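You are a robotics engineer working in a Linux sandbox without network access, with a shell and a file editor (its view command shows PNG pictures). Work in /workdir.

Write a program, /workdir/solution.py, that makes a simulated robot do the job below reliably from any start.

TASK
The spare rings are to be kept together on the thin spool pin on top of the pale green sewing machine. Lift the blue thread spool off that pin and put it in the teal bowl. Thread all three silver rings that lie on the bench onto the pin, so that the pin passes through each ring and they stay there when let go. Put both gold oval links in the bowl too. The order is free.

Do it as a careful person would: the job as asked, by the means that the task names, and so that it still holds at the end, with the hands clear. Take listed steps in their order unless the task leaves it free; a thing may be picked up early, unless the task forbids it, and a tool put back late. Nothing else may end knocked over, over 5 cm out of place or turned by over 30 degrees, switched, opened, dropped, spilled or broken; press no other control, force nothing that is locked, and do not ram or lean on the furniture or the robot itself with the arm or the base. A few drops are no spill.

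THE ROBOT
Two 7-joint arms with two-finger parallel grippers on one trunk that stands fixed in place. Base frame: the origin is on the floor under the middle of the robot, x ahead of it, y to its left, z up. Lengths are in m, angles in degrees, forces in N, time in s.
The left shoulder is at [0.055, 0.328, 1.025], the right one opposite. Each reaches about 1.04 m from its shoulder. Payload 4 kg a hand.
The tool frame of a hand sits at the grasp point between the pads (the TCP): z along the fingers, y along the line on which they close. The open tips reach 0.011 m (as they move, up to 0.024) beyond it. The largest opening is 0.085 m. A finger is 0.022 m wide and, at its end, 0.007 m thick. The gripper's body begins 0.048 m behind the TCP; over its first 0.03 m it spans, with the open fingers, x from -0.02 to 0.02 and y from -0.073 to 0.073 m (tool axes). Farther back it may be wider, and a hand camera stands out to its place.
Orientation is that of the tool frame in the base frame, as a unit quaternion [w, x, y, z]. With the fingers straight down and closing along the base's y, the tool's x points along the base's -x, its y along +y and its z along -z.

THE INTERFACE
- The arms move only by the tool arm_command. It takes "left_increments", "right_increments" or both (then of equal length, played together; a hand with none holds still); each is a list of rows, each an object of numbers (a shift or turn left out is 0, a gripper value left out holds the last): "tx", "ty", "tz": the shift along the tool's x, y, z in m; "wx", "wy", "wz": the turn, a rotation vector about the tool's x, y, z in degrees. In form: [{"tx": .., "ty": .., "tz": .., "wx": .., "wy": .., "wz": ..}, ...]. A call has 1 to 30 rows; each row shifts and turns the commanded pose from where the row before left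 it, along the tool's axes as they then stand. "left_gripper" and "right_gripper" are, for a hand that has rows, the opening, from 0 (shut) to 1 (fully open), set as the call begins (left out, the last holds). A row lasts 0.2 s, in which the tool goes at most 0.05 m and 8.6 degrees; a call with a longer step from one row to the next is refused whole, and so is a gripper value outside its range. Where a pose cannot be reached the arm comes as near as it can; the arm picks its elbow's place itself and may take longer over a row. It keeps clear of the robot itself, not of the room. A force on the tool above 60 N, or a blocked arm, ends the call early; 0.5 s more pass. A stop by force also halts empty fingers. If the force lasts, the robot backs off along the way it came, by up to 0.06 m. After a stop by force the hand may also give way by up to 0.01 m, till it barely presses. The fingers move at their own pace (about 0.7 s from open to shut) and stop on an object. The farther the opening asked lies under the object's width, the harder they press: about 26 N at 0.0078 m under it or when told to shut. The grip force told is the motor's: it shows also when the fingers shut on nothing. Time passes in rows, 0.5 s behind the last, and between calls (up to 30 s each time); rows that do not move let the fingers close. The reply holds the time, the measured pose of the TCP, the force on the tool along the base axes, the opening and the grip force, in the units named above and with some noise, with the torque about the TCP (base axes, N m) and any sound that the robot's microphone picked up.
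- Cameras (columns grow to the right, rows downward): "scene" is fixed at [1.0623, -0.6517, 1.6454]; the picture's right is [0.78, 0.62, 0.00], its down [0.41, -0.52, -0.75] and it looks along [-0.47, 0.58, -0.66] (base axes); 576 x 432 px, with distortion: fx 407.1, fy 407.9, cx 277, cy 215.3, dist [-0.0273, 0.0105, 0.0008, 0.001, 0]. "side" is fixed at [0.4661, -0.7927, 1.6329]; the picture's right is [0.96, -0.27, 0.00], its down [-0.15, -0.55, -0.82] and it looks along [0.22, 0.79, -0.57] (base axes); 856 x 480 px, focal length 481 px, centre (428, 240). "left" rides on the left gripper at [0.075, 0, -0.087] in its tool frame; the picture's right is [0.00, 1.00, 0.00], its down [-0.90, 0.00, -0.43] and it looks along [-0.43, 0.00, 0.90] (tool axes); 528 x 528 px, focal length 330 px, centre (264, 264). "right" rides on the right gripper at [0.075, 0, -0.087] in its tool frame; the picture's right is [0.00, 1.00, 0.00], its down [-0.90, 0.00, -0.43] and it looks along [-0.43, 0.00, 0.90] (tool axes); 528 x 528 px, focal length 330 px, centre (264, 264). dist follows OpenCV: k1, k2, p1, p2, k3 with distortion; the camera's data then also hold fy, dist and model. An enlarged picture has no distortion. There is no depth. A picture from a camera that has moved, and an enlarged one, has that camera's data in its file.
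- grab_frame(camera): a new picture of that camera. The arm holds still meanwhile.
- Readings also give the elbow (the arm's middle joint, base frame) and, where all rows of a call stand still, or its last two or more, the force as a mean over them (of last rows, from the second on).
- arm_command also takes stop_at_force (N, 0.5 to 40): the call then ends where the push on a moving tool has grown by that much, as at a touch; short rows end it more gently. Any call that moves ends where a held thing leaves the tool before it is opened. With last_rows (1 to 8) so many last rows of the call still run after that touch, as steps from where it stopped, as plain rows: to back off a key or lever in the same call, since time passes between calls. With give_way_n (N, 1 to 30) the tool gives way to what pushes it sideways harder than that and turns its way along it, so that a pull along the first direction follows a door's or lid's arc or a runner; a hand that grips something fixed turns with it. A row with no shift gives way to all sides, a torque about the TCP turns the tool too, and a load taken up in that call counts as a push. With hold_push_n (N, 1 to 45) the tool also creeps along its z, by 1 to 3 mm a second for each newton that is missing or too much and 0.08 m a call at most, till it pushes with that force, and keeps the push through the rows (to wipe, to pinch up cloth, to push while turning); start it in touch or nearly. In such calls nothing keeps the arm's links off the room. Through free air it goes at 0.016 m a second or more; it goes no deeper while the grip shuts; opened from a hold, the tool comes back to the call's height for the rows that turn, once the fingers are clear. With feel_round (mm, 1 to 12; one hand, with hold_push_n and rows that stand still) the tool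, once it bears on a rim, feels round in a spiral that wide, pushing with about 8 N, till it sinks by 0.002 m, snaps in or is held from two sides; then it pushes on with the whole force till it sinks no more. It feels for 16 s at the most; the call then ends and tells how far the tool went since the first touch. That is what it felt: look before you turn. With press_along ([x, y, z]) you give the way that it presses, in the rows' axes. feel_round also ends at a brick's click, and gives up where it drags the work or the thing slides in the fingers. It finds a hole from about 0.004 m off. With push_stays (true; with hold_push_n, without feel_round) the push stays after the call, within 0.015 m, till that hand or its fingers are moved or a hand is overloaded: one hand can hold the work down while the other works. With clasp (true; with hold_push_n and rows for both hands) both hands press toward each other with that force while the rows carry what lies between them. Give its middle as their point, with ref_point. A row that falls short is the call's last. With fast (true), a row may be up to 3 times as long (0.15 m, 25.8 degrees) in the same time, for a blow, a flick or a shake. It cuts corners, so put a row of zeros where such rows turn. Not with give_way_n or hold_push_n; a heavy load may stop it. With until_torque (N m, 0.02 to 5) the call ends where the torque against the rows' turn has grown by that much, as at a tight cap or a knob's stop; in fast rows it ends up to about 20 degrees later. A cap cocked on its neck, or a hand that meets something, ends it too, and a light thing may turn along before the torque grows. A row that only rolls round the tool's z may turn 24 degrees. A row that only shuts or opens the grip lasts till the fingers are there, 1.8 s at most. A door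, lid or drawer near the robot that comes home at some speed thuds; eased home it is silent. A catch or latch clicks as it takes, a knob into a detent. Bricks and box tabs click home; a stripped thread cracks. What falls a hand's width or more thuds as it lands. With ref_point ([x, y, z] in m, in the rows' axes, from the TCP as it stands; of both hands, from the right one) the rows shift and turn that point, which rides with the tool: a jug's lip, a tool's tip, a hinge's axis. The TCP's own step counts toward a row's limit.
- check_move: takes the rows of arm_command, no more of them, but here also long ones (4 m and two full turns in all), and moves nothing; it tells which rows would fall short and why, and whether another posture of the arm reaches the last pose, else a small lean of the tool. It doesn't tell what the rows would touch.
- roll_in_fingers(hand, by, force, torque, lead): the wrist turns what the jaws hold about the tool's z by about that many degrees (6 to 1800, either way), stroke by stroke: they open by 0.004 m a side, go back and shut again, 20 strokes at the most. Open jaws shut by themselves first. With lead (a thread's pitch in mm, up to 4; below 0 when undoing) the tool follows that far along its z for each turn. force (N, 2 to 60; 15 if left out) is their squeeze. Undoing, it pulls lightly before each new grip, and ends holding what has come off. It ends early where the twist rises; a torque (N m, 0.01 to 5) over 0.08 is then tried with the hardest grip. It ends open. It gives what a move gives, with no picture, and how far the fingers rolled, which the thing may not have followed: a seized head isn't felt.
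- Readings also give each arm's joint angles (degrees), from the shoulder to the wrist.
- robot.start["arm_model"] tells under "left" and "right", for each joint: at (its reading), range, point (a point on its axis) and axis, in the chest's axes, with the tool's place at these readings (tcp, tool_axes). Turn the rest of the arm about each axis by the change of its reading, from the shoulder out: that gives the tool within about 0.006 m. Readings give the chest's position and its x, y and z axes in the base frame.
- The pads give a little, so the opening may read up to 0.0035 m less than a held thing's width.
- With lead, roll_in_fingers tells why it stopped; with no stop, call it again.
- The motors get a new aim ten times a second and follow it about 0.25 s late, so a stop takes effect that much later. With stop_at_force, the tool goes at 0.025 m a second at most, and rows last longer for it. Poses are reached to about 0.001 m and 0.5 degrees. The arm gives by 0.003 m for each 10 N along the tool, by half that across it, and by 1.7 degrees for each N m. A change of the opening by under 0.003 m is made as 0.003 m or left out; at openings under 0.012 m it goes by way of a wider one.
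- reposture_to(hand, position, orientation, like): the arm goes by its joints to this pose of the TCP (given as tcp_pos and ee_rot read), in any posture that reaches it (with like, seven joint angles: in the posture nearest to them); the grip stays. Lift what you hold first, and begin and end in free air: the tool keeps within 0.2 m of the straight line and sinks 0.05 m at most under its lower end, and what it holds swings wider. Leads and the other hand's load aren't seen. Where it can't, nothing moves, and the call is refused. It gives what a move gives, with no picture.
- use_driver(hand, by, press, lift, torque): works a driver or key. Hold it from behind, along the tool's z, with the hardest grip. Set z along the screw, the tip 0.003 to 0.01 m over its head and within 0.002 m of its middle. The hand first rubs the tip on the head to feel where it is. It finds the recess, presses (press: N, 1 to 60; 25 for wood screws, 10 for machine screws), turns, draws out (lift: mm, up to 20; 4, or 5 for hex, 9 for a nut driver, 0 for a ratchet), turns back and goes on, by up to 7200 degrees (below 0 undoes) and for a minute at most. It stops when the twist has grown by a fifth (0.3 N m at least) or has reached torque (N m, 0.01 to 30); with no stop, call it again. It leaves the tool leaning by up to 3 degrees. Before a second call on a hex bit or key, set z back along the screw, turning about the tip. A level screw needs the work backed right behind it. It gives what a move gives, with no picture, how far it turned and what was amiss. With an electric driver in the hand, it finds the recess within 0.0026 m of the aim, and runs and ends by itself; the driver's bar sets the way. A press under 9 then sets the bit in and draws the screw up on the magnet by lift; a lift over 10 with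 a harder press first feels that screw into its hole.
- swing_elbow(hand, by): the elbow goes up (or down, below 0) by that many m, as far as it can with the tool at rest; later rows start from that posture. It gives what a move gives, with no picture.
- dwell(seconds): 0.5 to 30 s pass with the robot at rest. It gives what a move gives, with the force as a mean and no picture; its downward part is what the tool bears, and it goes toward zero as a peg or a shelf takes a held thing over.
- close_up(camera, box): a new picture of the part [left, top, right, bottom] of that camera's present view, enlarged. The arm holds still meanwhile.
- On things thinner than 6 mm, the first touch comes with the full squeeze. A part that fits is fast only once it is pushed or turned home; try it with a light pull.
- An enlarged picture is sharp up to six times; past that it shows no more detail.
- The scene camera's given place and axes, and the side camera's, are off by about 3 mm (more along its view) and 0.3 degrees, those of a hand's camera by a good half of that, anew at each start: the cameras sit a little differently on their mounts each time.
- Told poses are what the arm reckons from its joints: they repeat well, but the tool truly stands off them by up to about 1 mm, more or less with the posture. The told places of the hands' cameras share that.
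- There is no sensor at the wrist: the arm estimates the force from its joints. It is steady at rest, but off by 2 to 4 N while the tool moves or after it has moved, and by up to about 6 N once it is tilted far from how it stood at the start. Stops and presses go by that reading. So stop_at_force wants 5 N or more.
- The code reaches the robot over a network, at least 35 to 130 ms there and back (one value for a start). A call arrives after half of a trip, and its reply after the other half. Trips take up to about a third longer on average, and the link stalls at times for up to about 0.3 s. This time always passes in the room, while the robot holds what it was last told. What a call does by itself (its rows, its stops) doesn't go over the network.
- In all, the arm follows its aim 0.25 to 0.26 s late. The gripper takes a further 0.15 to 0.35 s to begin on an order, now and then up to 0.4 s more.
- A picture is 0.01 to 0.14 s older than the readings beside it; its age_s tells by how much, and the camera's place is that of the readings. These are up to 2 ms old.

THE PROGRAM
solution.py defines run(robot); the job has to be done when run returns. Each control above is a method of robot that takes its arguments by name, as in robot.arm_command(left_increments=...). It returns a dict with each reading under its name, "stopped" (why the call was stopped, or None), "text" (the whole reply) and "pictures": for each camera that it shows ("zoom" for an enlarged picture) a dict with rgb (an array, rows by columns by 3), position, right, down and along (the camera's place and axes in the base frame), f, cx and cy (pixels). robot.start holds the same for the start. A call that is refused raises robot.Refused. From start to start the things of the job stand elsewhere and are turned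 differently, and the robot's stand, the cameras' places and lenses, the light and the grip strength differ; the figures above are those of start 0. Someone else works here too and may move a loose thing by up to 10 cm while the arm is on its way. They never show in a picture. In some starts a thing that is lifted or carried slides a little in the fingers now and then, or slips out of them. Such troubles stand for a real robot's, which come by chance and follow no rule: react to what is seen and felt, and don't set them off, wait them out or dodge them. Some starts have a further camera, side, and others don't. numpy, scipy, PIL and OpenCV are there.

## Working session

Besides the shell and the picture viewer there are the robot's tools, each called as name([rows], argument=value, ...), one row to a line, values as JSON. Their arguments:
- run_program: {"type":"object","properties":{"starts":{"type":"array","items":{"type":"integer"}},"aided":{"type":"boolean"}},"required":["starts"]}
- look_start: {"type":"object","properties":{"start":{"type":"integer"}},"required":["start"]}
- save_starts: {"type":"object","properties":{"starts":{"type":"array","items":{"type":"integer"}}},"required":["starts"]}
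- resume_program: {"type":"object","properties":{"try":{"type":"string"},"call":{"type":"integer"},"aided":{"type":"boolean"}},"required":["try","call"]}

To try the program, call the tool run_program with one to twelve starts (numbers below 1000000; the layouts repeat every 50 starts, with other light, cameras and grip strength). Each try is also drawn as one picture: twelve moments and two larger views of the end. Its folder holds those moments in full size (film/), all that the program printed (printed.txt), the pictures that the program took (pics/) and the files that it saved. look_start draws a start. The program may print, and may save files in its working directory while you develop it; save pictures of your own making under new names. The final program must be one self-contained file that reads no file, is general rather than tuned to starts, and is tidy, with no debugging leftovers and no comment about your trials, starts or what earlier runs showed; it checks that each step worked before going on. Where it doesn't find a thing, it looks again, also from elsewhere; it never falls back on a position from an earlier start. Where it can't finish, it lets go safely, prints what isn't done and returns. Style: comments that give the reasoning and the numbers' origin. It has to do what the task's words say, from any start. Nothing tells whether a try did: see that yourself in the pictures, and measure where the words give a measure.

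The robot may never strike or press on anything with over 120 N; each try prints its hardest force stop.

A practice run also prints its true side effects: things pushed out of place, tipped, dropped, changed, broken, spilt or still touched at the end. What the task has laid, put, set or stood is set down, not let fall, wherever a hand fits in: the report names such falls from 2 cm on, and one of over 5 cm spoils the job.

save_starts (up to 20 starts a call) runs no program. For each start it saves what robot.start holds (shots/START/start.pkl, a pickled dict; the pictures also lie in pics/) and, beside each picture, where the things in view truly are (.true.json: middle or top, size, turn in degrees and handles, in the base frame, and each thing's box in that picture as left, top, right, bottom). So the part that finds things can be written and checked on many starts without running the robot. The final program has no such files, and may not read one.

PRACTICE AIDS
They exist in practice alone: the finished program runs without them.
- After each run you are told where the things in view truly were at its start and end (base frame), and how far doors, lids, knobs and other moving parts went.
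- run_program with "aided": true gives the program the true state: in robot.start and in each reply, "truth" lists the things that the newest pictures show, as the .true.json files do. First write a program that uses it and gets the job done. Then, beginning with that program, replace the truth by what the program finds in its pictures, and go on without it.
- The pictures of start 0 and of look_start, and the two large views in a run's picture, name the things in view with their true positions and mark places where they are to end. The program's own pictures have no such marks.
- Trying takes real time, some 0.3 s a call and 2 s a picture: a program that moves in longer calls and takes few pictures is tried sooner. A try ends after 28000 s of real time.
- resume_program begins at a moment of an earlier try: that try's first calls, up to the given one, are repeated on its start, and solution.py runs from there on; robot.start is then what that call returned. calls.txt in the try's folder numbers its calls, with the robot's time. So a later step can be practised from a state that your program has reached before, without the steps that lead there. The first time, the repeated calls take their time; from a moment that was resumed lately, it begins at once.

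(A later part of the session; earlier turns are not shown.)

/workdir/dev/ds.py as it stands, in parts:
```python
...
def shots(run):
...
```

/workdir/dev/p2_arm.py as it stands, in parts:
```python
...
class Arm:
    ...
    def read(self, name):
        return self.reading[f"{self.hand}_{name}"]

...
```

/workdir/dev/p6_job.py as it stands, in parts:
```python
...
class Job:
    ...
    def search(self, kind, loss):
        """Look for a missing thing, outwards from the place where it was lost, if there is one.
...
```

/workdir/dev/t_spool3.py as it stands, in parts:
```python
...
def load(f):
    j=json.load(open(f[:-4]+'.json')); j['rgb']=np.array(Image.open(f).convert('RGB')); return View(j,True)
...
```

run_program(starts=[7029,7035,8028,230,231,232,233,234,236,237,238,239])

```text
start 7029: the program ran to its end; ended at 443 s after 172 calls; force stops 0; side effects: hook link on the floor; hook link on the floor; bowl broken; picture: runs/033_start7029/film.png
truly, at the start (base frame, m): thread spool middle [0.885, -0.1, 1.092], turned -90.0 degrees; bowl middle [0.595, 0.216, 0.831], turned 71.0 degrees; harness ring middle [0.619, -0.251, 0.803], turned -89.0 degrees; spool pin top [0.885, -0.1, 1.07], turned -90.0 degrees; harness ring middle [0.89, -0.353, 0.803], turned -58.0 degrees; harness ring middle [0.637, -0.066, 0.803], turned -172.0 degrees; hook link middle [0.744, 0.091, 0.802], turned 170.0 degrees; hook link middle [0.574, -0.15, 0.802], turned -42.0 degrees
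truly, at the end (base frame, m): thread spool middle [0.598, 0.205, 0.822], turned -14.0 degrees; bowl middle [20.251, 11.871, -59.99], turned 65.0 degrees; harness ring middle [0.886, -0.102, 1.079], turned -52.0 degrees; spool pin top [0.885, -0.1, 1.07], turned -90.0 degrees; harness ring middle [0.886, -0.102, 1.085], turned -38.0 degrees; harness ring middle [0.885, -0.101, 1.073], turned 180.0 degrees; hook link middle [0.577, 0.295, 0.002], turned 35.0 degrees; hook link middle [0.574, 0.567, 0.002], turned -3.0 degrees
truly, parts that move: sewing machine start button slides from 0 (shut) to 3 (open) mm: -0 at the start, -0 to -0 on the way, -0 at the end; ribbon drawer slides from 0 (shut) to 340 (open) mm: 0 at the start, 0 to 0 on the way, 0 at the end; presser foot lifter slides from 0 (shut) to 30 (open) mm: 0.3 at the start, 0.3 to 0.3 on the way, 0.3 at the end; sewing machine hand wheel turns from 0 (shut) to 360 (open) degrees: -0 at the start, -0 to -0 on the way, -0 at the end; bells drawer slides from 0 (shut) to 120 (open) mm: 0 at the start, 0 to 0 on the way, 0 at the end; hutch lamp switch turns from 0 (shut) to 50 (open) degrees: 50 at the start, 50 to 50 on the way, 50 at the end; felt drawer slides from 0 (shut) to 340 (open) mm: 0 at the start, 0 to 0 on the way, 0 at the end
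spool: it does not show in the bowl
Not done: 1 spool(s) not in the bowl

start 7035: the program ran to its end; ended at 297 s after 118 calls; force stops 0; side effects: none; picture: runs/033_start7035/film.png
truly, at the start (base frame, m): thread spool middle [0.885, -0.05, 1.092], turned -90.0 degrees; bowl middle [0.571, 0.189, 0.831], turned 146.0 degrees; harness ring middle [0.589, -0.1, 0.803], turned -134.0 degrees; spool pin top [0.885, -0.05, 1.07], turned -90.0 degrees; harness ring middle [0.756, -0.21, 0.803], turned 99.0 degrees; harness ring middle [0.563, -0.23, 0.803], turned 72.0 degrees; hook link middle [0.577, 0.022, 0.802], turned 11.0 degrees; hook link middle [0.708, -0.113, 0.802], turned 66.0 degrees
truly, at the end (base frame, m): thread spool middle [0.574, 0.197, 0.828], turned 16.0 degrees; bowl middle [0.571, 0.189, 0.831], turned 146.0 degrees; harness ring middle [0.884, -0.05, 1.073], turned -107.0 degrees; spool pin top [0.885, -0.05, 1.07], turned -90.0 degrees; harness ring middle [0.885, -0.05, 1.085], turned 106.0 degrees; harness ring middle [0.883, -0.051, 1.079], turned 45.0 degrees; hook link middle [0.572, 0.188, 0.806], turned 106.0 degrees; hook link middle [0.576, 0.188, 0.811], turned 117.0 degrees
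truly, parts that move: sewing machine start button slides from 0 (shut) to 3 (open) mm: -0 at the start, -0 to -0 on the way, -0 at the end; ribbon drawer slides from 0 (shut) to 340 (open) mm: 0 at the start, 0 to 0 on the way, 0 at the end; presser foot lifter slides from 0 (shut) to 30 (open) mm: 0.3 at the start, 0.3 to 0.3 on the way, 0.3 at the end; sewing machine hand wheel turns from 0 (shut) to 360 (open) degrees: -0 at the start, -0 to -0 on the way, -0 at the end; bells drawer slides from 0 (shut) to 120 (open) mm: 0 at the start, 0 to 0 on the way, 0 at the end
ring: it is not where it was seen
Done: spool and links in the bowl, rings on the pin.

start 8028: the program ran to its end; ended at 387 s after 177 calls; force stops 0; side effects: none; picture: runs/033_start8028/film.png
truly, at the start (base frame, m): thread spool middle [0.661, 0.661, 1.092], turned -45.0 degrees; bowl middle [0.32, 0.769, 0.831], turned 133.0 degrees; harness ring middle [0.496, 0.617, 0.803], turned -138.0 degrees; spool pin top [0.661, 0.661, 1.07], turned -45.0 degrees; harness ring middle [0.556, 0.26, 0.803], turned 8.0 degrees; harness ring middle [0.739, 0.418, 0.803], turned -47.0 degrees; hook link middle [0.428, 0.723, 0.802], turned -43.0 degrees; hook link middle [0.55, 0.53, 0.802], turned -147.0 degrees; presser foot lifter middle [0.481, 0.851, 0.922], slid to 0.0003 (shut 0.0, open 0.03)
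truly, at the end (base frame, m): thread spool middle [0.32, 0.742, 0.837], turned 13.0 degrees; bowl middle [0.32, 0.769, 0.831], turned 133.0 degrees; harness ring middle [0.662, 0.658, 1.073], turned -171.0 degrees; spool pin top [0.661, 0.661, 1.07], turned -45.0 degrees; harness ring middle [0.655, 0.656, 1.079], turned 79.0 degrees; harness ring middle [0.663, 0.66, 1.084], turned -69.0 degrees; hook link middle [0.322, 0.767, 0.811], turned -90.0 degrees; hook link middle [0.323, 0.768, 0.806], turned -84.0 degrees; sewing machine middle [0.59, 0.732, 0.955], turned -45.0 degrees; presser foot lifter middle [0.481, 0.851, 0.922], slid to 0.0003 (shut 0.0, open 0.03); sewing machine hand wheel middle [0.739, 0.584, 1.02], turned to -0.0 degrees (shut 0.0, open 360.0); sewing machine start button middle [0.634, 0.599, 0.9], slid to -0.0 (shut 0.0, open 0.003)
truly, parts that move: presser foot lifter slides from 0 (shut) to 30 (open) mm: 0.3 at the start, 0.3 to 0.3 on the way, 0.3 at the end; sewing machine hand wheel turns from 0 (shut) to 360 (open) degrees: -0 at the start, -0 to -0 on the way, -0 at the end; sewing machine start button slides from 0 (shut) to 3 (open) mm: -0 at the start, -0 to -0 on the way, -0 at the end; ribbon drawer slides from 0 (shut) to 340 (open) mm: 0 at the start, 0 to 0 on the way, 0 at the end; bells drawer slides from 0 (shut) to 120 (open) mm: 0 at the start, 0 to 0 on the way, 0 at the end
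ring: it slipped out of the fingers
ring: it is not where it was seen
ring: it slipped out of the fingers
ring: it slipped out of the fingers
Done: spool and links in the bowl, rings on the pin.

start 230: the program ran to its end; ended at 288 s after 119 calls; force stops 0; side effects: none; picture: runs/033_start230/film.png
truly, at the start (base frame, m): thread spool middle [0.935, -0.05, 1.092], turned -90.0 degrees; bowl middle [0.735, 0.278, 0.831], turned 57.0 degrees; harness ring middle [0.783, 0.034, 0.803], turned -90.0 degrees; spool pin top [0.935, -0.05, 1.07], turned -90.0 degrees; harness ring middle [0.881, -0.277, 0.803], turned 27.0 degrees; harness ring middle [0.641, -0.138, 0.803], turned 48.0 degrees; hook link middle [0.709, 0.053, 0.802], turned -23.0 degrees; hook link middle [0.621, 0.121, 0.802], turned -1.0 degrees
truly, at the end (base frame, m): thread spool middle [0.744, 0.285, 0.828], turned -48.0 degrees; bowl middle [0.735, 0.278, 0.831], turned 57.0 degrees; harness ring middle [0.932, -0.049, 1.073], turned -96.0 degrees; spool pin top [0.935, -0.05, 1.07], turned -90.0 degrees; harness ring middle [0.932, -0.049, 1.085], turned 41.0 degrees; harness ring middle [0.933, -0.048, 1.079], turned 66.0 degrees; hook link middle [0.733, 0.275, 0.806], turned 55.0 degrees; hook link middle [0.736, 0.279, 0.811], turned 56.0 degrees
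truly, parts that move: sewing machine start button slides from 0 (shut) to 3 (open) mm: -0 at the start, -0 to -0 on the way, -0 at the end; sewing machine hand wheel turns from 0 (shut) to 360 (open) degrees: -0 at the start, -0 to -0 on the way, -0 at the end; ribbon drawer slides from 0 (shut) to 340 (open) mm: 0 at the start, 0 to 0 on the way, 0 at the end; presser foot lifter slides from 0 (shut) to 30 (open) mm: 0.3 at the start, 0.3 to 0.3 on the way, 0.3 at the end; bells drawer slides from 0 (shut) to 120 (open) mm: 0 at the start, 0 to 0 on the way, 0 at the end
spool: it lies otherwise than was thought
Done: spool and links in the bowl, rings on the pin.

start 231: the program ran to its end; ended at 323 s after 135 calls; force stops 0; side effects: none; picture: runs/033_start231/film.png
truly, at the start (base frame, m): thread spool middle [0.935, -0.1, 1.092], turned -90.0 degrees; bowl middle [0.69, 0.088, 0.831], turned 110.0 degrees; harness ring middle [0.763, -0.204, 0.803], turned 61.0 degrees; spool pin top [0.935, -0.1, 1.07], turned -90.0 degrees; harness ring middle [0.81, -0.067, 0.803], turned -176.0 degrees; harness ring middle [0.854, -0.254, 0.803], turned -158.0 degrees; hook link middle [0.687, -0.107, 0.802], turned 162.0 degrees; hook link middle [0.657, -0.038, 0.802], turned 6.0 degrees
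truly, at the end (base frame, m): thread spool middle [0.699, 0.098, 0.83], turned -39.0 degrees; bowl middle [0.69, 0.088, 0.831], turned 110.0 degrees; harness ring middle [0.946, -0.099, 1.073], turned 11.0 degrees; spool pin top [0.935, -0.1, 1.07], turned -90.0 degrees; harness ring middle [0.93, -0.098, 1.083], turned -30.0 degrees; harness ring middle [0.931, -0.099, 1.077], turned -152.0 degrees; hook link middle [0.69, 0.093, 0.806], turned 99.0 degrees; hook link middle [0.689, 0.086, 0.811], turned -83.0 degrees
truly, parts that move: sewing machine start button slides from 0 (shut) to 3 (open) mm: -0 at the start, -0 to -0 on the way, -0 at the end; sewing machine hand wheel turns from 0 (shut) to 360 (open) degrees: -0 at the start, -0 to -0 on the way, -0 at the end; ribbon drawer slides from 0 (shut) to 340 (open) mm: 0 at the start, 0 to 0 on the way, 0 at the end; presser foot lifter slides from 0 (shut) to 30 (open) mm: 0.3 at the start, 0.3 to 0.3 on the way, 0.3 at the end; bells drawer slides from 0 (shut) to 120 (open) mm: 0 at the start, 0 to 0 on the way, 0 at the end
ring: it is not where it was seen
ring: it slipped out of the fingers
ring: it slipped out of the fingers
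Done: spool and links in the bowl, rings on the pin.

start 232: the program ran to its end; ended at 297 s after 128 calls; force stops 0; side effects: none; picture: runs/033_start232/film.png
truly, at the start (base frame, m): thread spool middle [0.885, -0.05, 1.092], turned -90.0 degrees; bowl middle [0.562, 0.251, 0.831], turned 94.0 degrees; harness ring middle [0.771, -0.22, 0.803], turned -99.0 degrees; spool pin top [0.885, -0.05, 1.07], turned -90.0 degrees; harness ring middle [0.694, -0.015, 0.803], turned -16.0 degrees; harness ring middle [0.842, -0.226, 0.803], turned -74.0 degrees; hook link middle [0.548, 0.095, 0.802], turned 72.0 degrees; hook link middle [0.593, -0.11, 0.802], turned -166.0 degrees
truly, at the end (base frame, m): thread spool middle [0.562, 0.261, 0.828], turned -4.0 degrees; bowl middle [0.562, 0.251, 0.831], turned 94.0 degrees; harness ring middle [0.883, -0.049, 1.079], turned -90.0 degrees; spool pin top [0.885, -0.05, 1.07], turned -90.0 degrees; harness ring middle [0.883, -0.051, 1.073], turned -32.0 degrees; harness ring middle [0.884, -0.049, 1.085], turned -62.0 degrees; hook link middle [0.561, 0.253, 0.806], turned 93.0 degrees; hook link middle [0.562, 0.251, 0.811], turned -86.0 degrees
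truly, parts that move: sewing machine start button slides from 0 (shut) to 3 (open) mm: -0 at the start, -0 to -0 on the way, -0 at the end; ribbon drawer slides from 0 (shut) to 340 (open) mm: 0 at the start, 0 to 0 on the way, 0 at the end; presser foot lifter slides from 0 (shut) to 30 (open) mm: 0.3 at the start, 0.3 to 0.3 on the way, 0.3 at the end; sewing machine hand wheel turns from 0 (shut) to 360 (open) degrees: -0 at the start, -0 to -0 on the way, -0 at the end; bells drawer slides from 0 (shut) to 120 (open) mm: 0 at the start, 0 to 0 on the way, 0 at the end
link: the jaws shut to 15 mm and do not have it
ring: it slipped out of the fingers
Done: spool and links in the bowl, rings on the pin.

start 233: the program ran to its end; ended at 347 s after 148 calls; force stops 0; side effects: none; picture: runs/033_start233/film.png
truly, at the start (base frame, m): thread spool middle [0.885, -0.05, 1.092], turned -90.0 degrees; bowl middle [0.604, 0.304, 0.831], turned -90.0 degrees; harness ring middle [0.837, -0.241, 0.803], turned -146.0 degrees; spool pin top [0.885, -0.05, 1.07], turned -90.0 degrees; harness ring middle [0.739, -0.04, 0.803], turned -8.0 degrees; harness ring middle [0.547, 0.013, 0.803], turned -9.0 degrees; hook link middle [0.634, -0.103, 0.802], turned -21.0 degrees; hook link middle [0.56, 0.139, 0.802], turned 41.0 degrees
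truly, at the end (base frame, m): thread spool middle [0.592, 0.311, 0.823], turned -28.0 degrees; bowl middle [0.604, 0.304, 0.831], turned -90.0 degrees; harness ring middle [0.883, -0.049, 1.085], turned 179.0 degrees; spool pin top [0.885, -0.05, 1.07], turned -90.0 degrees; harness ring middle [0.882, -0.05, 1.073], turned -13.0 degrees; harness ring middle [0.882, -0.048, 1.079], turned -45.0 degrees; hook link middle [0.607, 0.304, 0.806], turned 67.0 degrees; hook link middle [0.61, 0.3, 0.812], turned 72.0 degrees
truly, parts that move: sewing machine start button slides from 0 (shut) to 3 (open) mm: -0 at the start, -0 to -0 on the way, -0 at the end; ribbon drawer slides from 0 (shut) to 340 (open) mm: 0 at the start, 0 to 0 on the way, 0 at the end; presser foot lifter slides from 0 (shut) to 30 (open) mm: 0.3 at the start, 0.3 to 0.3 on the way, 0.3 at the end; sewing machine hand wheel turns from 0 (shut) to 360 (open) degrees: -0 at the start, -0 to -0 on the way, -0 at the end; bells drawer slides from 0 (shut) to 120 (open) mm: 0 at the start, 0 to 0 on the way, 0 at the end
link: the bowl is not to be seen
link: it slipped out of the fingers just over its place
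ring: the jaws shut to 38 mm and do not have it
Done: spool and links in the bowl, rings on the pin.

start 234: the program ran to its end; ended at 327 s after 127 calls; force stops 0; side effects: none; picture: runs/033_start234/film.png
truly, at the start (base frame, m): thread spool middle [0.885, -0.05, 1.092], turned -90.0 degrees; bowl middle [0.574, 0.211, 0.831], turned 90.0 degrees; harness ring middle [0.738, 0.003, 0.803], turned -172.0 degrees; spool pin top [0.885, -0.05, 1.07], turned -90.0 degrees; harness ring middle [0.701, -0.264, 0.803], turned 92.0 degrees; harness ring middle [0.565, -0.166, 0.803], turned -12.0 degrees; hook link middle [0.573, -0.002, 0.802], turned 172.0 degrees; hook link middle [0.722, -0.061, 0.802], turned -41.0 degrees
truly, at the end (base frame, m): thread spool middle [0.574, 0.216, 0.828], turned 2.0 degrees; bowl middle [0.574, 0.211, 0.831], turned 90.0 degrees; harness ring middle [0.882, -0.05, 1.073], turned -179.0 degrees; spool pin top [0.885, -0.05, 1.07], turned -90.0 degrees; harness ring middle [0.882, -0.05, 1.085], turned 104.0 degrees; harness ring middle [0.885, -0.05, 1.079], turned 31.0 degrees; hook link middle [0.575, 0.206, 0.811], turned -89.0 degrees; hook link middle [0.57, 0.213, 0.806], turned -73.0 degrees
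truly, parts that move: sewing machine start button slides from 0 (shut) to 3 (open) mm: -0 at the start, -0 to -0 on the way, -0 at the end; ribbon drawer slides from 0 (shut) to 340 (open) mm: 0 at the start, 0 to 0 on the way, 0 at the end; presser foot lifter slides from 0 (shut) to 30 (open) mm: 0.3 at the start, 0.3 to 0.3 on the way, 0.3 at the end; sewing machine hand wheel turns from 0 (shut) to 360 (open) degrees: -0 at the start, -0 to -0 on the way, -0 at the end; bells drawer slides from 0 (shut) to 120 (open) mm: 0 at the start, 0 to 0 on the way, 0 at the end
link: the right arm did not get there (None)
link: it had to be laid down on the way
Done: spool and links in the bowl, rings on the pin.

start 236: the program ran to its end; ended at 310 s after 125 calls; force stops 0; side effects: none; picture: runs/033_start236/film.png
truly, at the start (base frame, m): thread spool middle [0.885, -0.05, 1.092], turned -90.0 degrees; bowl middle [0.58, 0.3, 0.831], turned 102.0 degrees; harness ring middle [0.566, 0.073, 0.803], turned 136.0 degrees; spool pin top [0.885, -0.05, 1.07], turned -90.0 degrees; harness ring middle [0.533, -0.271, 0.803], turned -126.0 degrees; harness ring middle [0.64, 0.024, 0.803], turned 104.0 degrees; hook link middle [0.736, -0.038, 0.802], turned 144.0 degrees; hook link middle [0.526, -0.069, 0.802], turned 57.0 degrees
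truly, at the end (base frame, m): thread spool middle [0.583, 0.31, 0.828], turned -15.0 degrees; bowl middle [0.58, 0.3, 0.831], turned 102.0 degrees; harness ring middle [0.884, -0.05, 1.079], turned 116.0 degrees; spool pin top [0.885, -0.05, 1.07], turned -90.0 degrees; harness ring middle [0.885, -0.048, 1.085], turned -164.0 degrees; harness ring middle [0.883, -0.049, 1.073], turned 92.0 degrees; hook link middle [0.58, 0.298, 0.811], turned -108.0 degrees; hook link middle [0.582, 0.301, 0.806], turned 80.0 degrees
truly, parts that move: sewing machine start button slides from 0 (shut) to 3 (open) mm: -0 at the start, -0 to -0 on the way, -0 at the end; ribbon drawer slides from 0 (shut) to 340 (open) mm: 0 at the start, 0 to 0 on the way, 0 at the end; presser foot lifter slides from 0 (shut) to 30 (open) mm: 0.3 at the start, 0.3 to 0.3 on the way, 0.3 at the end; sewing machine hand wheel turns from 0 (shut) to 360 (open) degrees: -0 at the start, -0 to -0 on the way, -0 at the end; bells drawer slides from 0 (shut) to 120 (open) mm: 0 at the start, 0 to 0 on the way, 0 at the end
link: the bowl is not to be seen
Done: spool and links in the bowl, rings on the pin.

start 237: the program ran to its end; ended at 313 s after 118 calls; force stops 0; side effects: none; picture: runs/033_start237/film.png
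truly, at the start (base frame, m): thread spool middle [0.885, -0.1, 1.092], turned -90.0 degrees; bowl middle [0.696, 0.063, 0.831], turned -56.0 degrees; harness ring middle [0.636, -0.159, 0.803], turned -89.0 degrees; spool pin top [0.885, -0.1, 1.07], turned -90.0 degrees; harness ring middle [0.558, -0.261, 0.803], turned 137.0 degrees; harness ring middle [0.55, -0.012, 0.803], turned -109.0 degrees; hook link middle [0.784, -0.25, 0.802], turned 88.0 degrees; hook link middle [0.706, -0.065, 0.802], turned -146.0 degrees
truly, at the end (base frame, m): thread spool middle [0.707, 0.059, 0.828], turned -135.0 degrees; bowl middle [0.696, 0.063, 0.831], turned -56.0 degrees; harness ring middle [0.884, -0.099, 1.079], turned -69.0 degrees; spool pin top [0.885, -0.1, 1.07], turned -90.0 degrees; harness ring middle [0.883, -0.097, 1.073], turned 106.0 degrees; harness ring middle [0.885, -0.101, 1.085], turned -147.0 degrees; hook link middle [0.69, 0.064, 0.811], turned 56.0 degrees; hook link middle [0.695, 0.063, 0.806], turned -130.0 degrees
truly, parts that move: sewing machine start button slides from 0 (shut) to 3 (open) mm: -0 at the start, -0 to -0 on the way, -0 at the end; sewing machine hand wheel turns from 0 (shut) to 360 (open) degrees: -0 at the start, -0 to -0 on the way, -0 at the end; ribbon drawer slides from 0 (shut) to 340 (open) mm: 0 at the start, 0 to 0 on the way, 0 at the end; presser foot lifter slides from 0 (shut) to 30 (open) mm: 0.3 at the start, 0.3 to 0.3 on the way, 0.3 at the end; bells drawer slides from 0 (shut) to 120 (open) mm: 0 at the start, 0 to 0 on the way, 0 at the end
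link: it slipped out of the fingers
Done: spool and links in the bowl, rings on the pin.

start 238: the program ran to its end; ended at 260 s after 108 calls; force stops 0; side effects: none; picture: runs/033_start238/film.png
truly, at the start (base frame, m): thread spool middle [0.935, 0.0, 1.092], turned -90.0 degrees; bowl middle [0.729, 0.299, 0.831], turned -170.0 degrees; harness ring middle [0.591, -0.071, 0.803], turned 104.0 degrees; spool pin top [0.935, 0.0, 1.07], turned -90.0 degrees; harness ring middle [0.858, -0.185, 0.803], turned -159.0 degrees; harness ring middle [0.702, -0.14, 0.803], turned 106.0 degrees; hook link middle [0.732, 0.05, 0.802], turned -45.0 degrees; hook link middle [0.655, 0.126, 0.802], turned -25.0 degrees
truly, at the end (base frame, m): thread spool middle [0.729, 0.298, 0.828], turned -48.0 degrees; bowl middle [0.729, 0.299, 0.831], turned -170.0 degrees; harness ring middle [0.935, -0.001, 1.073], turned 118.0 degrees; spool pin top [0.935, 0.0, 1.07], turned -90.0 degrees; harness ring middle [0.937, 0.005, 1.085], turned -147.0 degrees; harness ring middle [0.934, 0.001, 1.079], turned 120.0 degrees; hook link middle [0.725, 0.298, 0.806], turned 56.0 degrees; hook link middle [0.726, 0.297, 0.811], turned 58.0 degrees
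truly, parts that move: sewing machine start button slides from 0 (shut) to 3 (open) mm: -0 at the start, -0 to -0 on the way, -0 at the end; sewing machine hand wheel turns from 0 (shut) to 360 (open) degrees: -0 at the start, -0 to -0 on the way, -0 at the end; ribbon drawer slides from 0 (shut) to 340 (open) mm: 0 at the start, 0 to 0 on the way, 0 at the end; presser foot lifter slides from 0 (shut) to 30 (open) mm: 0.3 at the start, 0.3 to 0.3 on the way, 0.3 at the end; bells drawer slides from 0 (shut) to 120 (open) mm: 0 at the start, 0 to 0 on the way, 0 at the end
link: it is not where it was seen
Done: spool and links in the bowl, rings on the pin.

start 239: the program ran to its end; ended at 382 s after 147 calls; force stops 0; side effects: none; picture: runs/033_start239/film.png
truly, at the start (base frame, m): thread spool middle [0.885, -0.05, 1.092], turned -90.0 degrees; bowl middle [0.674, 0.277, 0.831], turned 122.0 degrees; harness ring middle [0.742, -0.124, 0.803], turned 165.0 degrees; spool pin top [0.885, -0.05, 1.07], turned -90.0 degrees; harness ring middle [0.565, -0.038, 0.803], turned 151.0 degrees; harness ring middle [0.673, -0.211, 0.803], turned -67.0 degrees; hook link middle [0.541, -0.102, 0.802], turned 157.0 degrees; hook link middle [0.725, 0.057, 0.802], turned 57.0 degrees
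truly, at the end (base frame, m): thread spool middle [0.673, 0.278, 0.828], turned -39.0 degrees; bowl middle [0.674, 0.277, 0.831], turned 122.0 degrees; harness ring middle [0.886, -0.051, 1.079], turned -161.0 degrees; spool pin top [0.885, -0.05, 1.07], turned -90.0 degrees; harness ring middle [0.885, -0.05, 1.085], turned -39.0 degrees; harness ring middle [0.886, -0.05, 1.073], turned -50.0 degrees; hook link middle [0.67, 0.274, 0.806], turned -126.0 degrees; hook link middle [0.672, 0.273, 0.811], turned 54.0 degrees
truly, parts that move: sewing machine start button slides from 0 (shut) to 3 (open) mm: -0 at the start, -0 to -0 on the way, -0 at the end; ribbon drawer slides from 0 (shut) to 340 (open) mm: 0 at the start, 0 to 0 on the way, 0 at the end; presser foot lifter slides from 0 (shut) to 30 (open) mm: 0.3 at the start, 0.3 to 0.3 on the way, 0.3 at the end; sewing machine hand wheel turns from 0 (shut) to 360 (open) degrees: -0 at the start, -0 to -0 on the way, -0 at the end; bells drawer slides from 0 (shut) to 120 (open) mm: 0 at the start, 0 to 0 on the way, 0 at the end
link: it slipped out of the fingers
ring: it slipped out of the fingers
ring: it slipped out of the fingers
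Done: spool and links in the bowl, rings on the pin.
```

```bash
cd /workdir; grep -v "route" runs/033_start7029/log.txt | awk '/put_away link/ {n++} n>=2' | cut -c1-200 | sed -n 1,62p
```

```text
[ 86.0 #36] put_away link [0.744 0.089 0.802] yaw 171 0.82
[ 86.0 #36]  choose_grasp right [ 0.737  0.09   0.825 -9.022 44.   ] open 0.041 cost 2.1 
[ 96.0 #38]  picture right [ 0.69   0.097  0.911 -8.84  43.828] gap 0.0412 F [-1.4, 2.6, 1.0] q [ 33  59 -34  61  79  64 -95]
[ 96.0 #38]  see_bowl (False, array([0.5967, 0.2135, 0.8   ]))
[ 96.0 #38]  take_in ring [ 0.638 -0.068  0.803] up 0.86 | ring [ 0.891 -0.359  0.803] up 0.84 | spool [ 0.888 -0.105  1.092] up 1.00 | ring [ 0.62  -0.256  0.803] up 0.86 | link [0.745 0.088 0.802] y
[ 96.0 #38]  sight link [0.745 0.088 0.802] yaw 169 0.87 
[ 98.7 #40]  picture right [  0.731   0.09    0.838 -10.909  43.759] gap 0.0412 F [-1.1, 1.3, 1.5] q [ 33  67 -32  54  82  61 -96]
[ 98.7 #40]  see_bowl (False, array([0.5967, 0.2135, 0.8   ]))
[ 98.7 #40]  take_in ring [ 0.638 -0.068  0.803] up 0.86 | ring [ 0.891 -0.359  0.803] up 0.84 | spool [ 0.888 -0.105  1.092] up 1.00 | ring [ 0.62  -0.256  0.803] up 0.86 | link [0.744 0.089 0.802] y
[ 98.7 #40]  sight link [0.744 0.089 0.802] yaw 169 0.89 
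[100.4 #41]  feel 0.0027 right [  0.737   0.091   0.824 -10.504  44.111] gap 0.0412 F [-1.9, 1.6, 4.4] q [ 33  69 -31  54  82  59 -96]
[101.8 #42]  set_gap 0.0150 -> 0.0248
[108.7 #45]  picture right [ 0.597  0.108  0.925 90.531 28.073] gap 0.0248 F [-0.3, 0.4, 1.2] q [  4  69 -80  59  53  68  32]
[108.7 #45]  see_bowl (True, array([0.5975, 0.214 , 0.8   ]))
[113.4 #47]  feel 0.0001 right [ 0.597  0.22   0.842 90.589 24.988] gap 0.0248 F [1.0, 2.3, 0.2] q [ 22  78 -73  40  56  68  33]
[114.8 #48]  set_gap 0.0350 -> 0.0353
[116.5 #50]  picture right [ 0.597  0.184  0.92  90.553 25.145] gap 0.0353 F [1.0, 0.7, 0.5] q [ 18  71 -76  42  54  74  33]
[116.5 #50]  see_bowl (True, array([0.5968, 0.2154, 0.8   ]))
[116.5 #50]  in_bowl link [0.6   0.216 0.806] yaw 90 0.91 
[116.5 #50]  put_away {'link': 2, 'spool': 0, 'ring': 0}
[122.0 #51] take_posture right [  0.429  -0.639   1.2   -39.595  12.051] gap 0.0353 F [0.4, 0.0, 0.8] q [-78  30 -78  60  37  99 -24]
[126.3 #52]  take_posture right [  0.427  -0.638   1.2   -39.948  11.903] gap 0.0353 F [0.7, 0.1, 1.4] q [-40  15   1  62   0  91   0]
[126.3 #52] put_away spool [ 0.888 -0.105  1.092] up 1.00
[126.3 #52]  choose_grasp right [ 0.88  -0.107  1.103 15.216 54.   ] open 0.056 cost 4.0 
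[139.1 #54]  picture right [ 0.826 -0.121  1.18  14.912 53.773] gap 0.0560 F [-0.5, 1.1, 0.0] q [  6  34 -18  59  20  35 -12]
[139.1 #54]  see_bowl (False, array([0.5968, 0.2154, 0.8   ]))
[139.1 #54]  take_in ring [ 0.638 -0.068  0.803] up 0.86 | ring [ 0.891 -0.359  0.803] up 0.84 | spool [ 0.888 -0.105  1.092] up 1.00 | ring [ 0.62  -0.256  0.803] up 0.86
[139.1 #54]  sight spool [ 0.885 -0.103  1.092] up 1.00 
[140.9 #56]  picture right [ 0.852 -0.112  1.138 15.059 53.882] gap 0.0560 F [-1.5, 3.2, 1.5] q [  7  39 -18  58  23  31 -15]
[140.9 #56]  see_bowl (False, array([0.5968, 0.2154, 0.8   ]))
[140.9 #56]  take_in ring [ 0.638 -0.068  0.803] up 0.86 | ring [ 0.891 -0.359  0.803] up 0.84 | ring [ 0.62  -0.256  0.803] up 0.86 | spool [ 0.885 -0.103  1.092] up 1.00
[140.9 #56]  sight spool [ 0.885 -0.103  1.092] up 1.00 
[144.2 #57]  feel -0.0005 right [ 0.877 -0.106  1.099 15.467 54.226] gap 0.0560 F [-0.1, 1.1, 0.8] q [  8  44 -17  56  24  27 -15]
[146.1 #58]  set_gap 0.0220 -> 0.0308
[156.8 #61]  picture right [ 0.598  0.108  0.913 90.452 27.917] gap 0.0308 F [0.9, 2.0, 1.0] q [  4  70 -79  59  53  67  32]
[156.8 #61]  see_bowl (True, array([0.5976, 0.2141, 0.8   ]))
[161.6 #63]    stopped: stopped in row 6 (right hand): the force on the tool changed by as much as was asked; the 
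[161.6 #63]  feel 0.0098 right [ 0.599  0.214  0.855 90.465 20.123] gap 0.0308 F [0.5, -0.4, 0.8] q [ 26  76 -71  32  56  75  35]
[162.9 #64]  set_gap 0.0420 -> 0.0419
[164.6 #65]    THUD
[164.6 #66]  picture right [ 0.597  0.185  0.925 90.483 20.032] gap 0.0419 F [1.6, 1.8, -0.2] q [ 24  70 -72  33  52  81  36]
[164.6 #66]  see_bowl (False, array([0.5976, 0.2141, 0.8   ]))
[164.6 #66]  in_bowl 
[164.6 #66] !! into_bowl Lost it does not show in the bowl [0.5976 0.2135 0.8455]
[170.0 #67] take_posture right [  0.427  -0.638   1.204 -40.108  11.841] gap 0.0419 F [-0.6, 2.0, 1.0] q [-77  28 -73  59  33  99 -22]
[174.0 #68]  take_posture right [  0.427  -0.638   1.2   -39.837  12.015] gap 0.0419 F [0.0, 0.3, 0.9] q [-40  15   0  62   0  91   0]
[174.0 #68] search ('spool', (array([0.5976, 0.2135, 0.8455]), False))
[181.1 #70]  picture right [ 0.535 -0.054  0.981 70.086 45.103] gap 0.0848 F [1.1, 1.8, 1.6] q [-15  29 -35 107 -45  30  93]
[181.1 #70]  see_bowl (False, array([0.5976, 0.2141, 0.8   ]))
[181.1 #70]  take_in ring [ 0.638 -0.068  0.803] up 0.86 | ring [ 0.891 -0.359  0.803] up 0.84 | ring [ 0.62  -0.256  0.803] up 0.86
[189.9 #73]  picture left [  0.533   0.345   0.98  -38.072  44.967] gap 0.0851 F [0.6, -2.4, -2.6] q [-41  18 -18 120 -63  38 113]
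[189.9 #73]  see_bowl (False, array([0.5976, 0.2141, 0.8   ]))
[189.9 #73]  take_in ring [ 0.891 -0.359  0.803] up 0.84 | ring [ 0.62  -0.256  0.803] up 0.86 | ring [ 0.636 -0.062  0.803] up 0.86
[199.9 #76]  picture right [ 0.597  0.187  0.927 90.427 19.711] gap 0.0403 F [1.4, -0.3, 1.1] q [ 30  63 -35  32  17  76  45]
[199.9 #76]  see_bowl (False, array([0.5976, 0.2141, 0.8   ]))
[199.9 #76]  in_bowl 
[199.9 #76]  fell_in_bowl False
[203.4 #78]  picture right [ 0.535 -0.154  0.98  60.206 44.887] gap 0.0851 F [0.2, 2.4, 2.1] q [-47  38 -67 114  -2  20  57]
[203.4 #78]  see_bowl (False, array([0.5976, 0.2141, 0.8   ]))
[203.4 #78]  take_in ring [ 0.891 -0.359  0.803] up 0.84 | ring [ 0.62  -0.256  0.803] up 0.86 | ring [ 0.639 -0.07   0.803] up 0.87
[208.2 #80]  picture right [ 0.534  0.246  1.081 10.592 45.   ] gap 0.0851 F [-0.5, 2.3, 0.5] q [ 77  44  31  55  15  54 -55]
[208.2 #80]  see_bowl (False, array([0.5976, 0.2141, 0.8   ]))
```

View /workdir/runs/033_start7029/film.png

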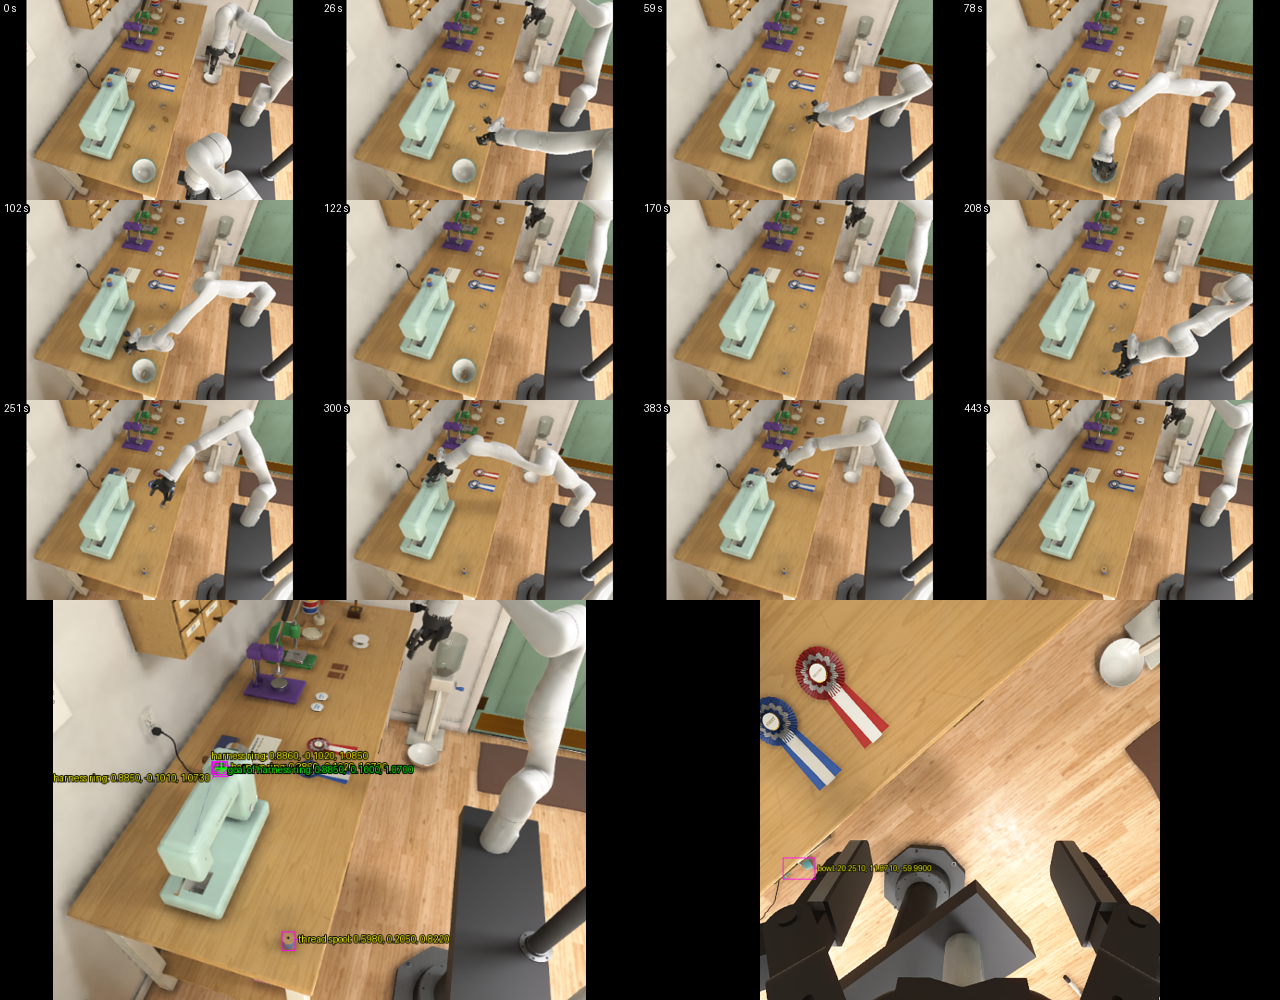

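```bash
cd /workdir; sed -n 58,68p runs/033_start7029/calls.txt; cp solution.py /tmp/sol_keep.py; cat > solution.py <<'E'
import numpy as np, cv2
def run(robot):
    s=robot.start
    print({k:s[k] for k in s if k.startswith('right_') and 'joint' not in k})
    ims=[]
    for cam in ('scene','side'):
        r=robot.grab_frame(camera=cam); p=r['pictures'][cam]
        for t in r['truth']:
            if t['name'] in('bowl','thread spool','hook link'): print(cam,{k:v for k,v in t.items() if k not in('box','size')})
        A=np.column_stack([p[n] for n in('right','down','along')]); l=(np.array([.597,.215,.85])-p['position'])@A
        c=l[:2]/l[2]*p['f']+[p['cx'],p['cy']]
        z=robot.close_up(camera=cam,box=[int(c[0]-45),int(c[1]-45),int(c[0]+45),int(c[1]+45)])['pictures']['zoom']['rgb']
        ims.append(cv2.resize(np.array(z),(500,500)))
    ims.append(cv2.resize(np.array(robot.grab_frame(camera='right')['pictures']['right']['rgb']),(500,500)))
    cv2.imwrite('view.png',np.hstack(ims)[:,:,::-1])
E
```

```text
58 146.1 s arm_command
59 148.1 s arm_command
60 156.8 s arm_command
61 156.9 s grab_frame
62 159.8 s arm_command
63 161.6 s arm_command
64 162.9 s arm_command
65 164.6 s arm_command
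66 164.7 s grab_frame
67 170.0 s arm_command
68 174.0 s reposture_to
```

resume_program(try="033_start7029", call=64, aided=true)

```text
start 7029: the program ran to its end; ended at 163 s after 5 calls; force stops 0; side effects: bowl was pushed out of place; bowl is still touched; picture: runs/034_start7029/film.png
truly, at the start (base frame, m): thread spool middle [0.885, -0.1, 1.092], turned -90.0 degrees; bowl middle [0.595, 0.216, 0.831], turned 71.0 degrees; harness ring middle [0.619, -0.251, 0.803], turned -89.0 degrees; spool pin top [0.885, -0.1, 1.07], turned -90.0 degrees; harness ring middle [0.89, -0.353, 0.803], turned -58.0 degrees; harness ring middle [0.637, -0.066, 0.803], turned -172.0 degrees; hook link middle [0.744, 0.091, 0.802], turned 170.0 degrees; hook link middle [0.574, -0.15, 0.802], turned -42.0 degrees
truly, at the end (base frame, m): thread spool middle [0.598, 0.205, 0.822], turned -14.0 degrees; bowl middle [0.586, 0.296, 0.841], turned 75.0 degrees; harness ring middle [0.619, -0.251, 0.803], turned -89.0 degrees; spool pin top [0.885, -0.1, 1.07], turned -90.0 degrees; harness ring middle [0.89, -0.353, 0.803], turned -58.0 degrees; harness ring middle [0.637, -0.066, 0.803], turned -172.0 degrees; hook link middle [0.589, 0.3, 0.821], turned -82.0 degrees; hook link middle [0.589, 0.304, 0.818], turned 98.0 degrees; presser foot lifter middle [0.892, 0.161, 0.922], slid to 0.0003 (shut 0.0, open 0.03); ribbon drawer middle [0.707, -0.097, 0.684], slid to 0.0 (shut 0.0, open 0.34); sewing machine middle [0.885, 0.0, 0.955], turned -90.0 degrees; sewing machine start button middle [0.822, -0.125, 0.9], slid to -0.0 (shut 0.0, open 0.003)
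truly, parts that move: sewing machine start button slides from 0 (shut) to 3 (open) mm: -0 at the start, -0 to -0 on the way, -0 at the end; ribbon drawer slides from 0 (shut) to 340 (open) mm: 0 at the start, 0 to 0 on the way, 0 at the end; presser foot lifter slides from 0 (shut) to 30 (open) mm: 0.3 at the start, 0.3 to 0.3 on the way, 0.3 at the end; sewing machine hand wheel turns from 0 (shut) to 360 (open) degrees: -0 at the start, -0 to -0 on the way, -0 at the end; bells drawer slides from 0 (shut) to 120 (open) mm: 0 at the start, 0 to 0 on the way, 0 at the end
{'right_tcp_pos': [0.5987, 0.214, 0.8553], 'right_ee_rot': [-0.126, 0.694, 0.699, 0.12], 'right_ft_force': [0.0, 0.1, 1.1], 'right_ft_torque': [-0.2, -0.08, 0.12], 'right_finger_gap': 0.0419, 'right_grip_force': 0.1, 'right_elbow': [0.4281, -0.1531, 1.1279]}
scene {'name': 'thread spool', 'centre': [0.598, 0.205, 0.822], 'yaw': -14.0, 'tilt': 0, 'foot_top_z': [0.8, 0.845]}
scene {'name': 'bowl', 'centre': [0.586, 0.296, 0.841], 'yaw': 75.0, 'tilt': 31, 'foot_top_z': [0.778, 0.905]}
scene {'name': 'hook link', 'centre': [0.589, 0.3, 0.821], 'yaw': -82.0, 'tilt': 31, 'foot_top_z': [0.805, 0.836]}
scene {'name': 'hook link', 'centre': [0.589, 0.304, 0.818], 'yaw': 98.0, 'tilt': 31, 'foot_top_z': [0.803, 0.833]}
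side {'name': 'thread spool', 'centre': [0.598, 0.205, 0.822], 'yaw': -14.0, 'tilt': 0, 'foot_top_z': [0.8, 0.845]}
side {'name': 'bowl', 'centre': [0.586, 0.296, 0.841], 'yaw': 75.0, 'tilt': 31, 'foot_top_z': [0.778, 0.905]}
side {'name': 'hook link', 'centre': [0.589, 0.3, 0.821], 'yaw': -82.0, 'tilt': 31, 'foot_top_z': [0.805, 0.836]}
side {'name': 'hook link', 'centre': [0.589, 0.304, 0.818], 'yaw': 98.0, 'tilt': 31, 'foot_top_z': [0.803, 0.833]}
```

```bash
cd /workdir; cp /tmp/sol_keep.py solution.py; cat > dev/loads.py <<'E'
"""pictures taken with a load beside the bowl: (file, kind, pose, gap, grasp pose, seen centre)"""
import re,glob,json,os,numpy as np
def load_pics(pat):
    out=[]
    for r in sorted(glob.glob(pat)):
        if not os.path.exists(r+'/log.txt'): continue
        F=[(f,json.load(open(f[:-4]+'.json'))) for f in sorted(glob.glob(r+'/pics/*.png')) if '/000_' not in f]
        S=json.load(open(r+'/shots.json')); L=open(r+'/log.txt').read().split('\n'); k=-1; held=None; j=0
        for l in L:
            m=re.search(r' sight (\w+) \[([^\]]*)\] (up|yaw \S+)',l)
            if m: seen=(m.group(1),np.array(m.group(2).split(),float),m.group(3))
            m=re.search(r' choose_grasp \w+ \[([^\]]*)\]',l)
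            m=re.search(r' feel \S+ \w+ \[([^\]]*)\]',l)
            if m: fp=np.array(m.group(1).split(),float)
            m=re.search(r'set_gap (\S+) -> (\S+)',l)
            if m: held=(seen,fp) if float(m.group(2))-float(m.group(1))>0.004 else None
            if '!!' in l and 'Lost' in l: held=None
            m=re.search(r' picture (\w+) \[([^\]]*)\] gap (\S+)',l)
            if m:
                k+=1; s=S[k]
                jj=next((i for i in range(j,len(F)) if np.allclose(F[i][1]['position'],s['position'],atol=2e-4)),None)
                if jj is None: continue
                j=jj+1
                if held: out.append(dict(file=F[jj][0],seen=held[0],grasp=held[1],pose=np.array(m.group(2).split(),float),gap=float(m.group(3)),truth=s['truth']))
    return out
E
python3 - <<'E'
import sys; sys.path.insert(0,'dev')
from loads import *
import cv2
P=load_pics('runs/033_*')+load_pics('runs/029_*')
for kind in ('spool','link'):
    Q=[p for p in P if p['seen'][0]==kind]; print(kind,len(Q))
    I=[]
    for p in Q[:24 if kind=='spool' else 40]:
        im=cv2.imread(p['file'])[200:460,164:364].copy(); cv2.putText(im,p['file'].split('start')[1].split('/')[0],(2,14),0,.5,(255,255,255),1); I.append(im)
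    while len(I)%8: I.append(I[0]*0)
    cv2.imwrite(f'/tmp/{kind}.png',np.vstack([np.hstack(I[i:i+8]) for i in range(0,len(I),8)]))
E
```

```text
spool 18
link 36
```

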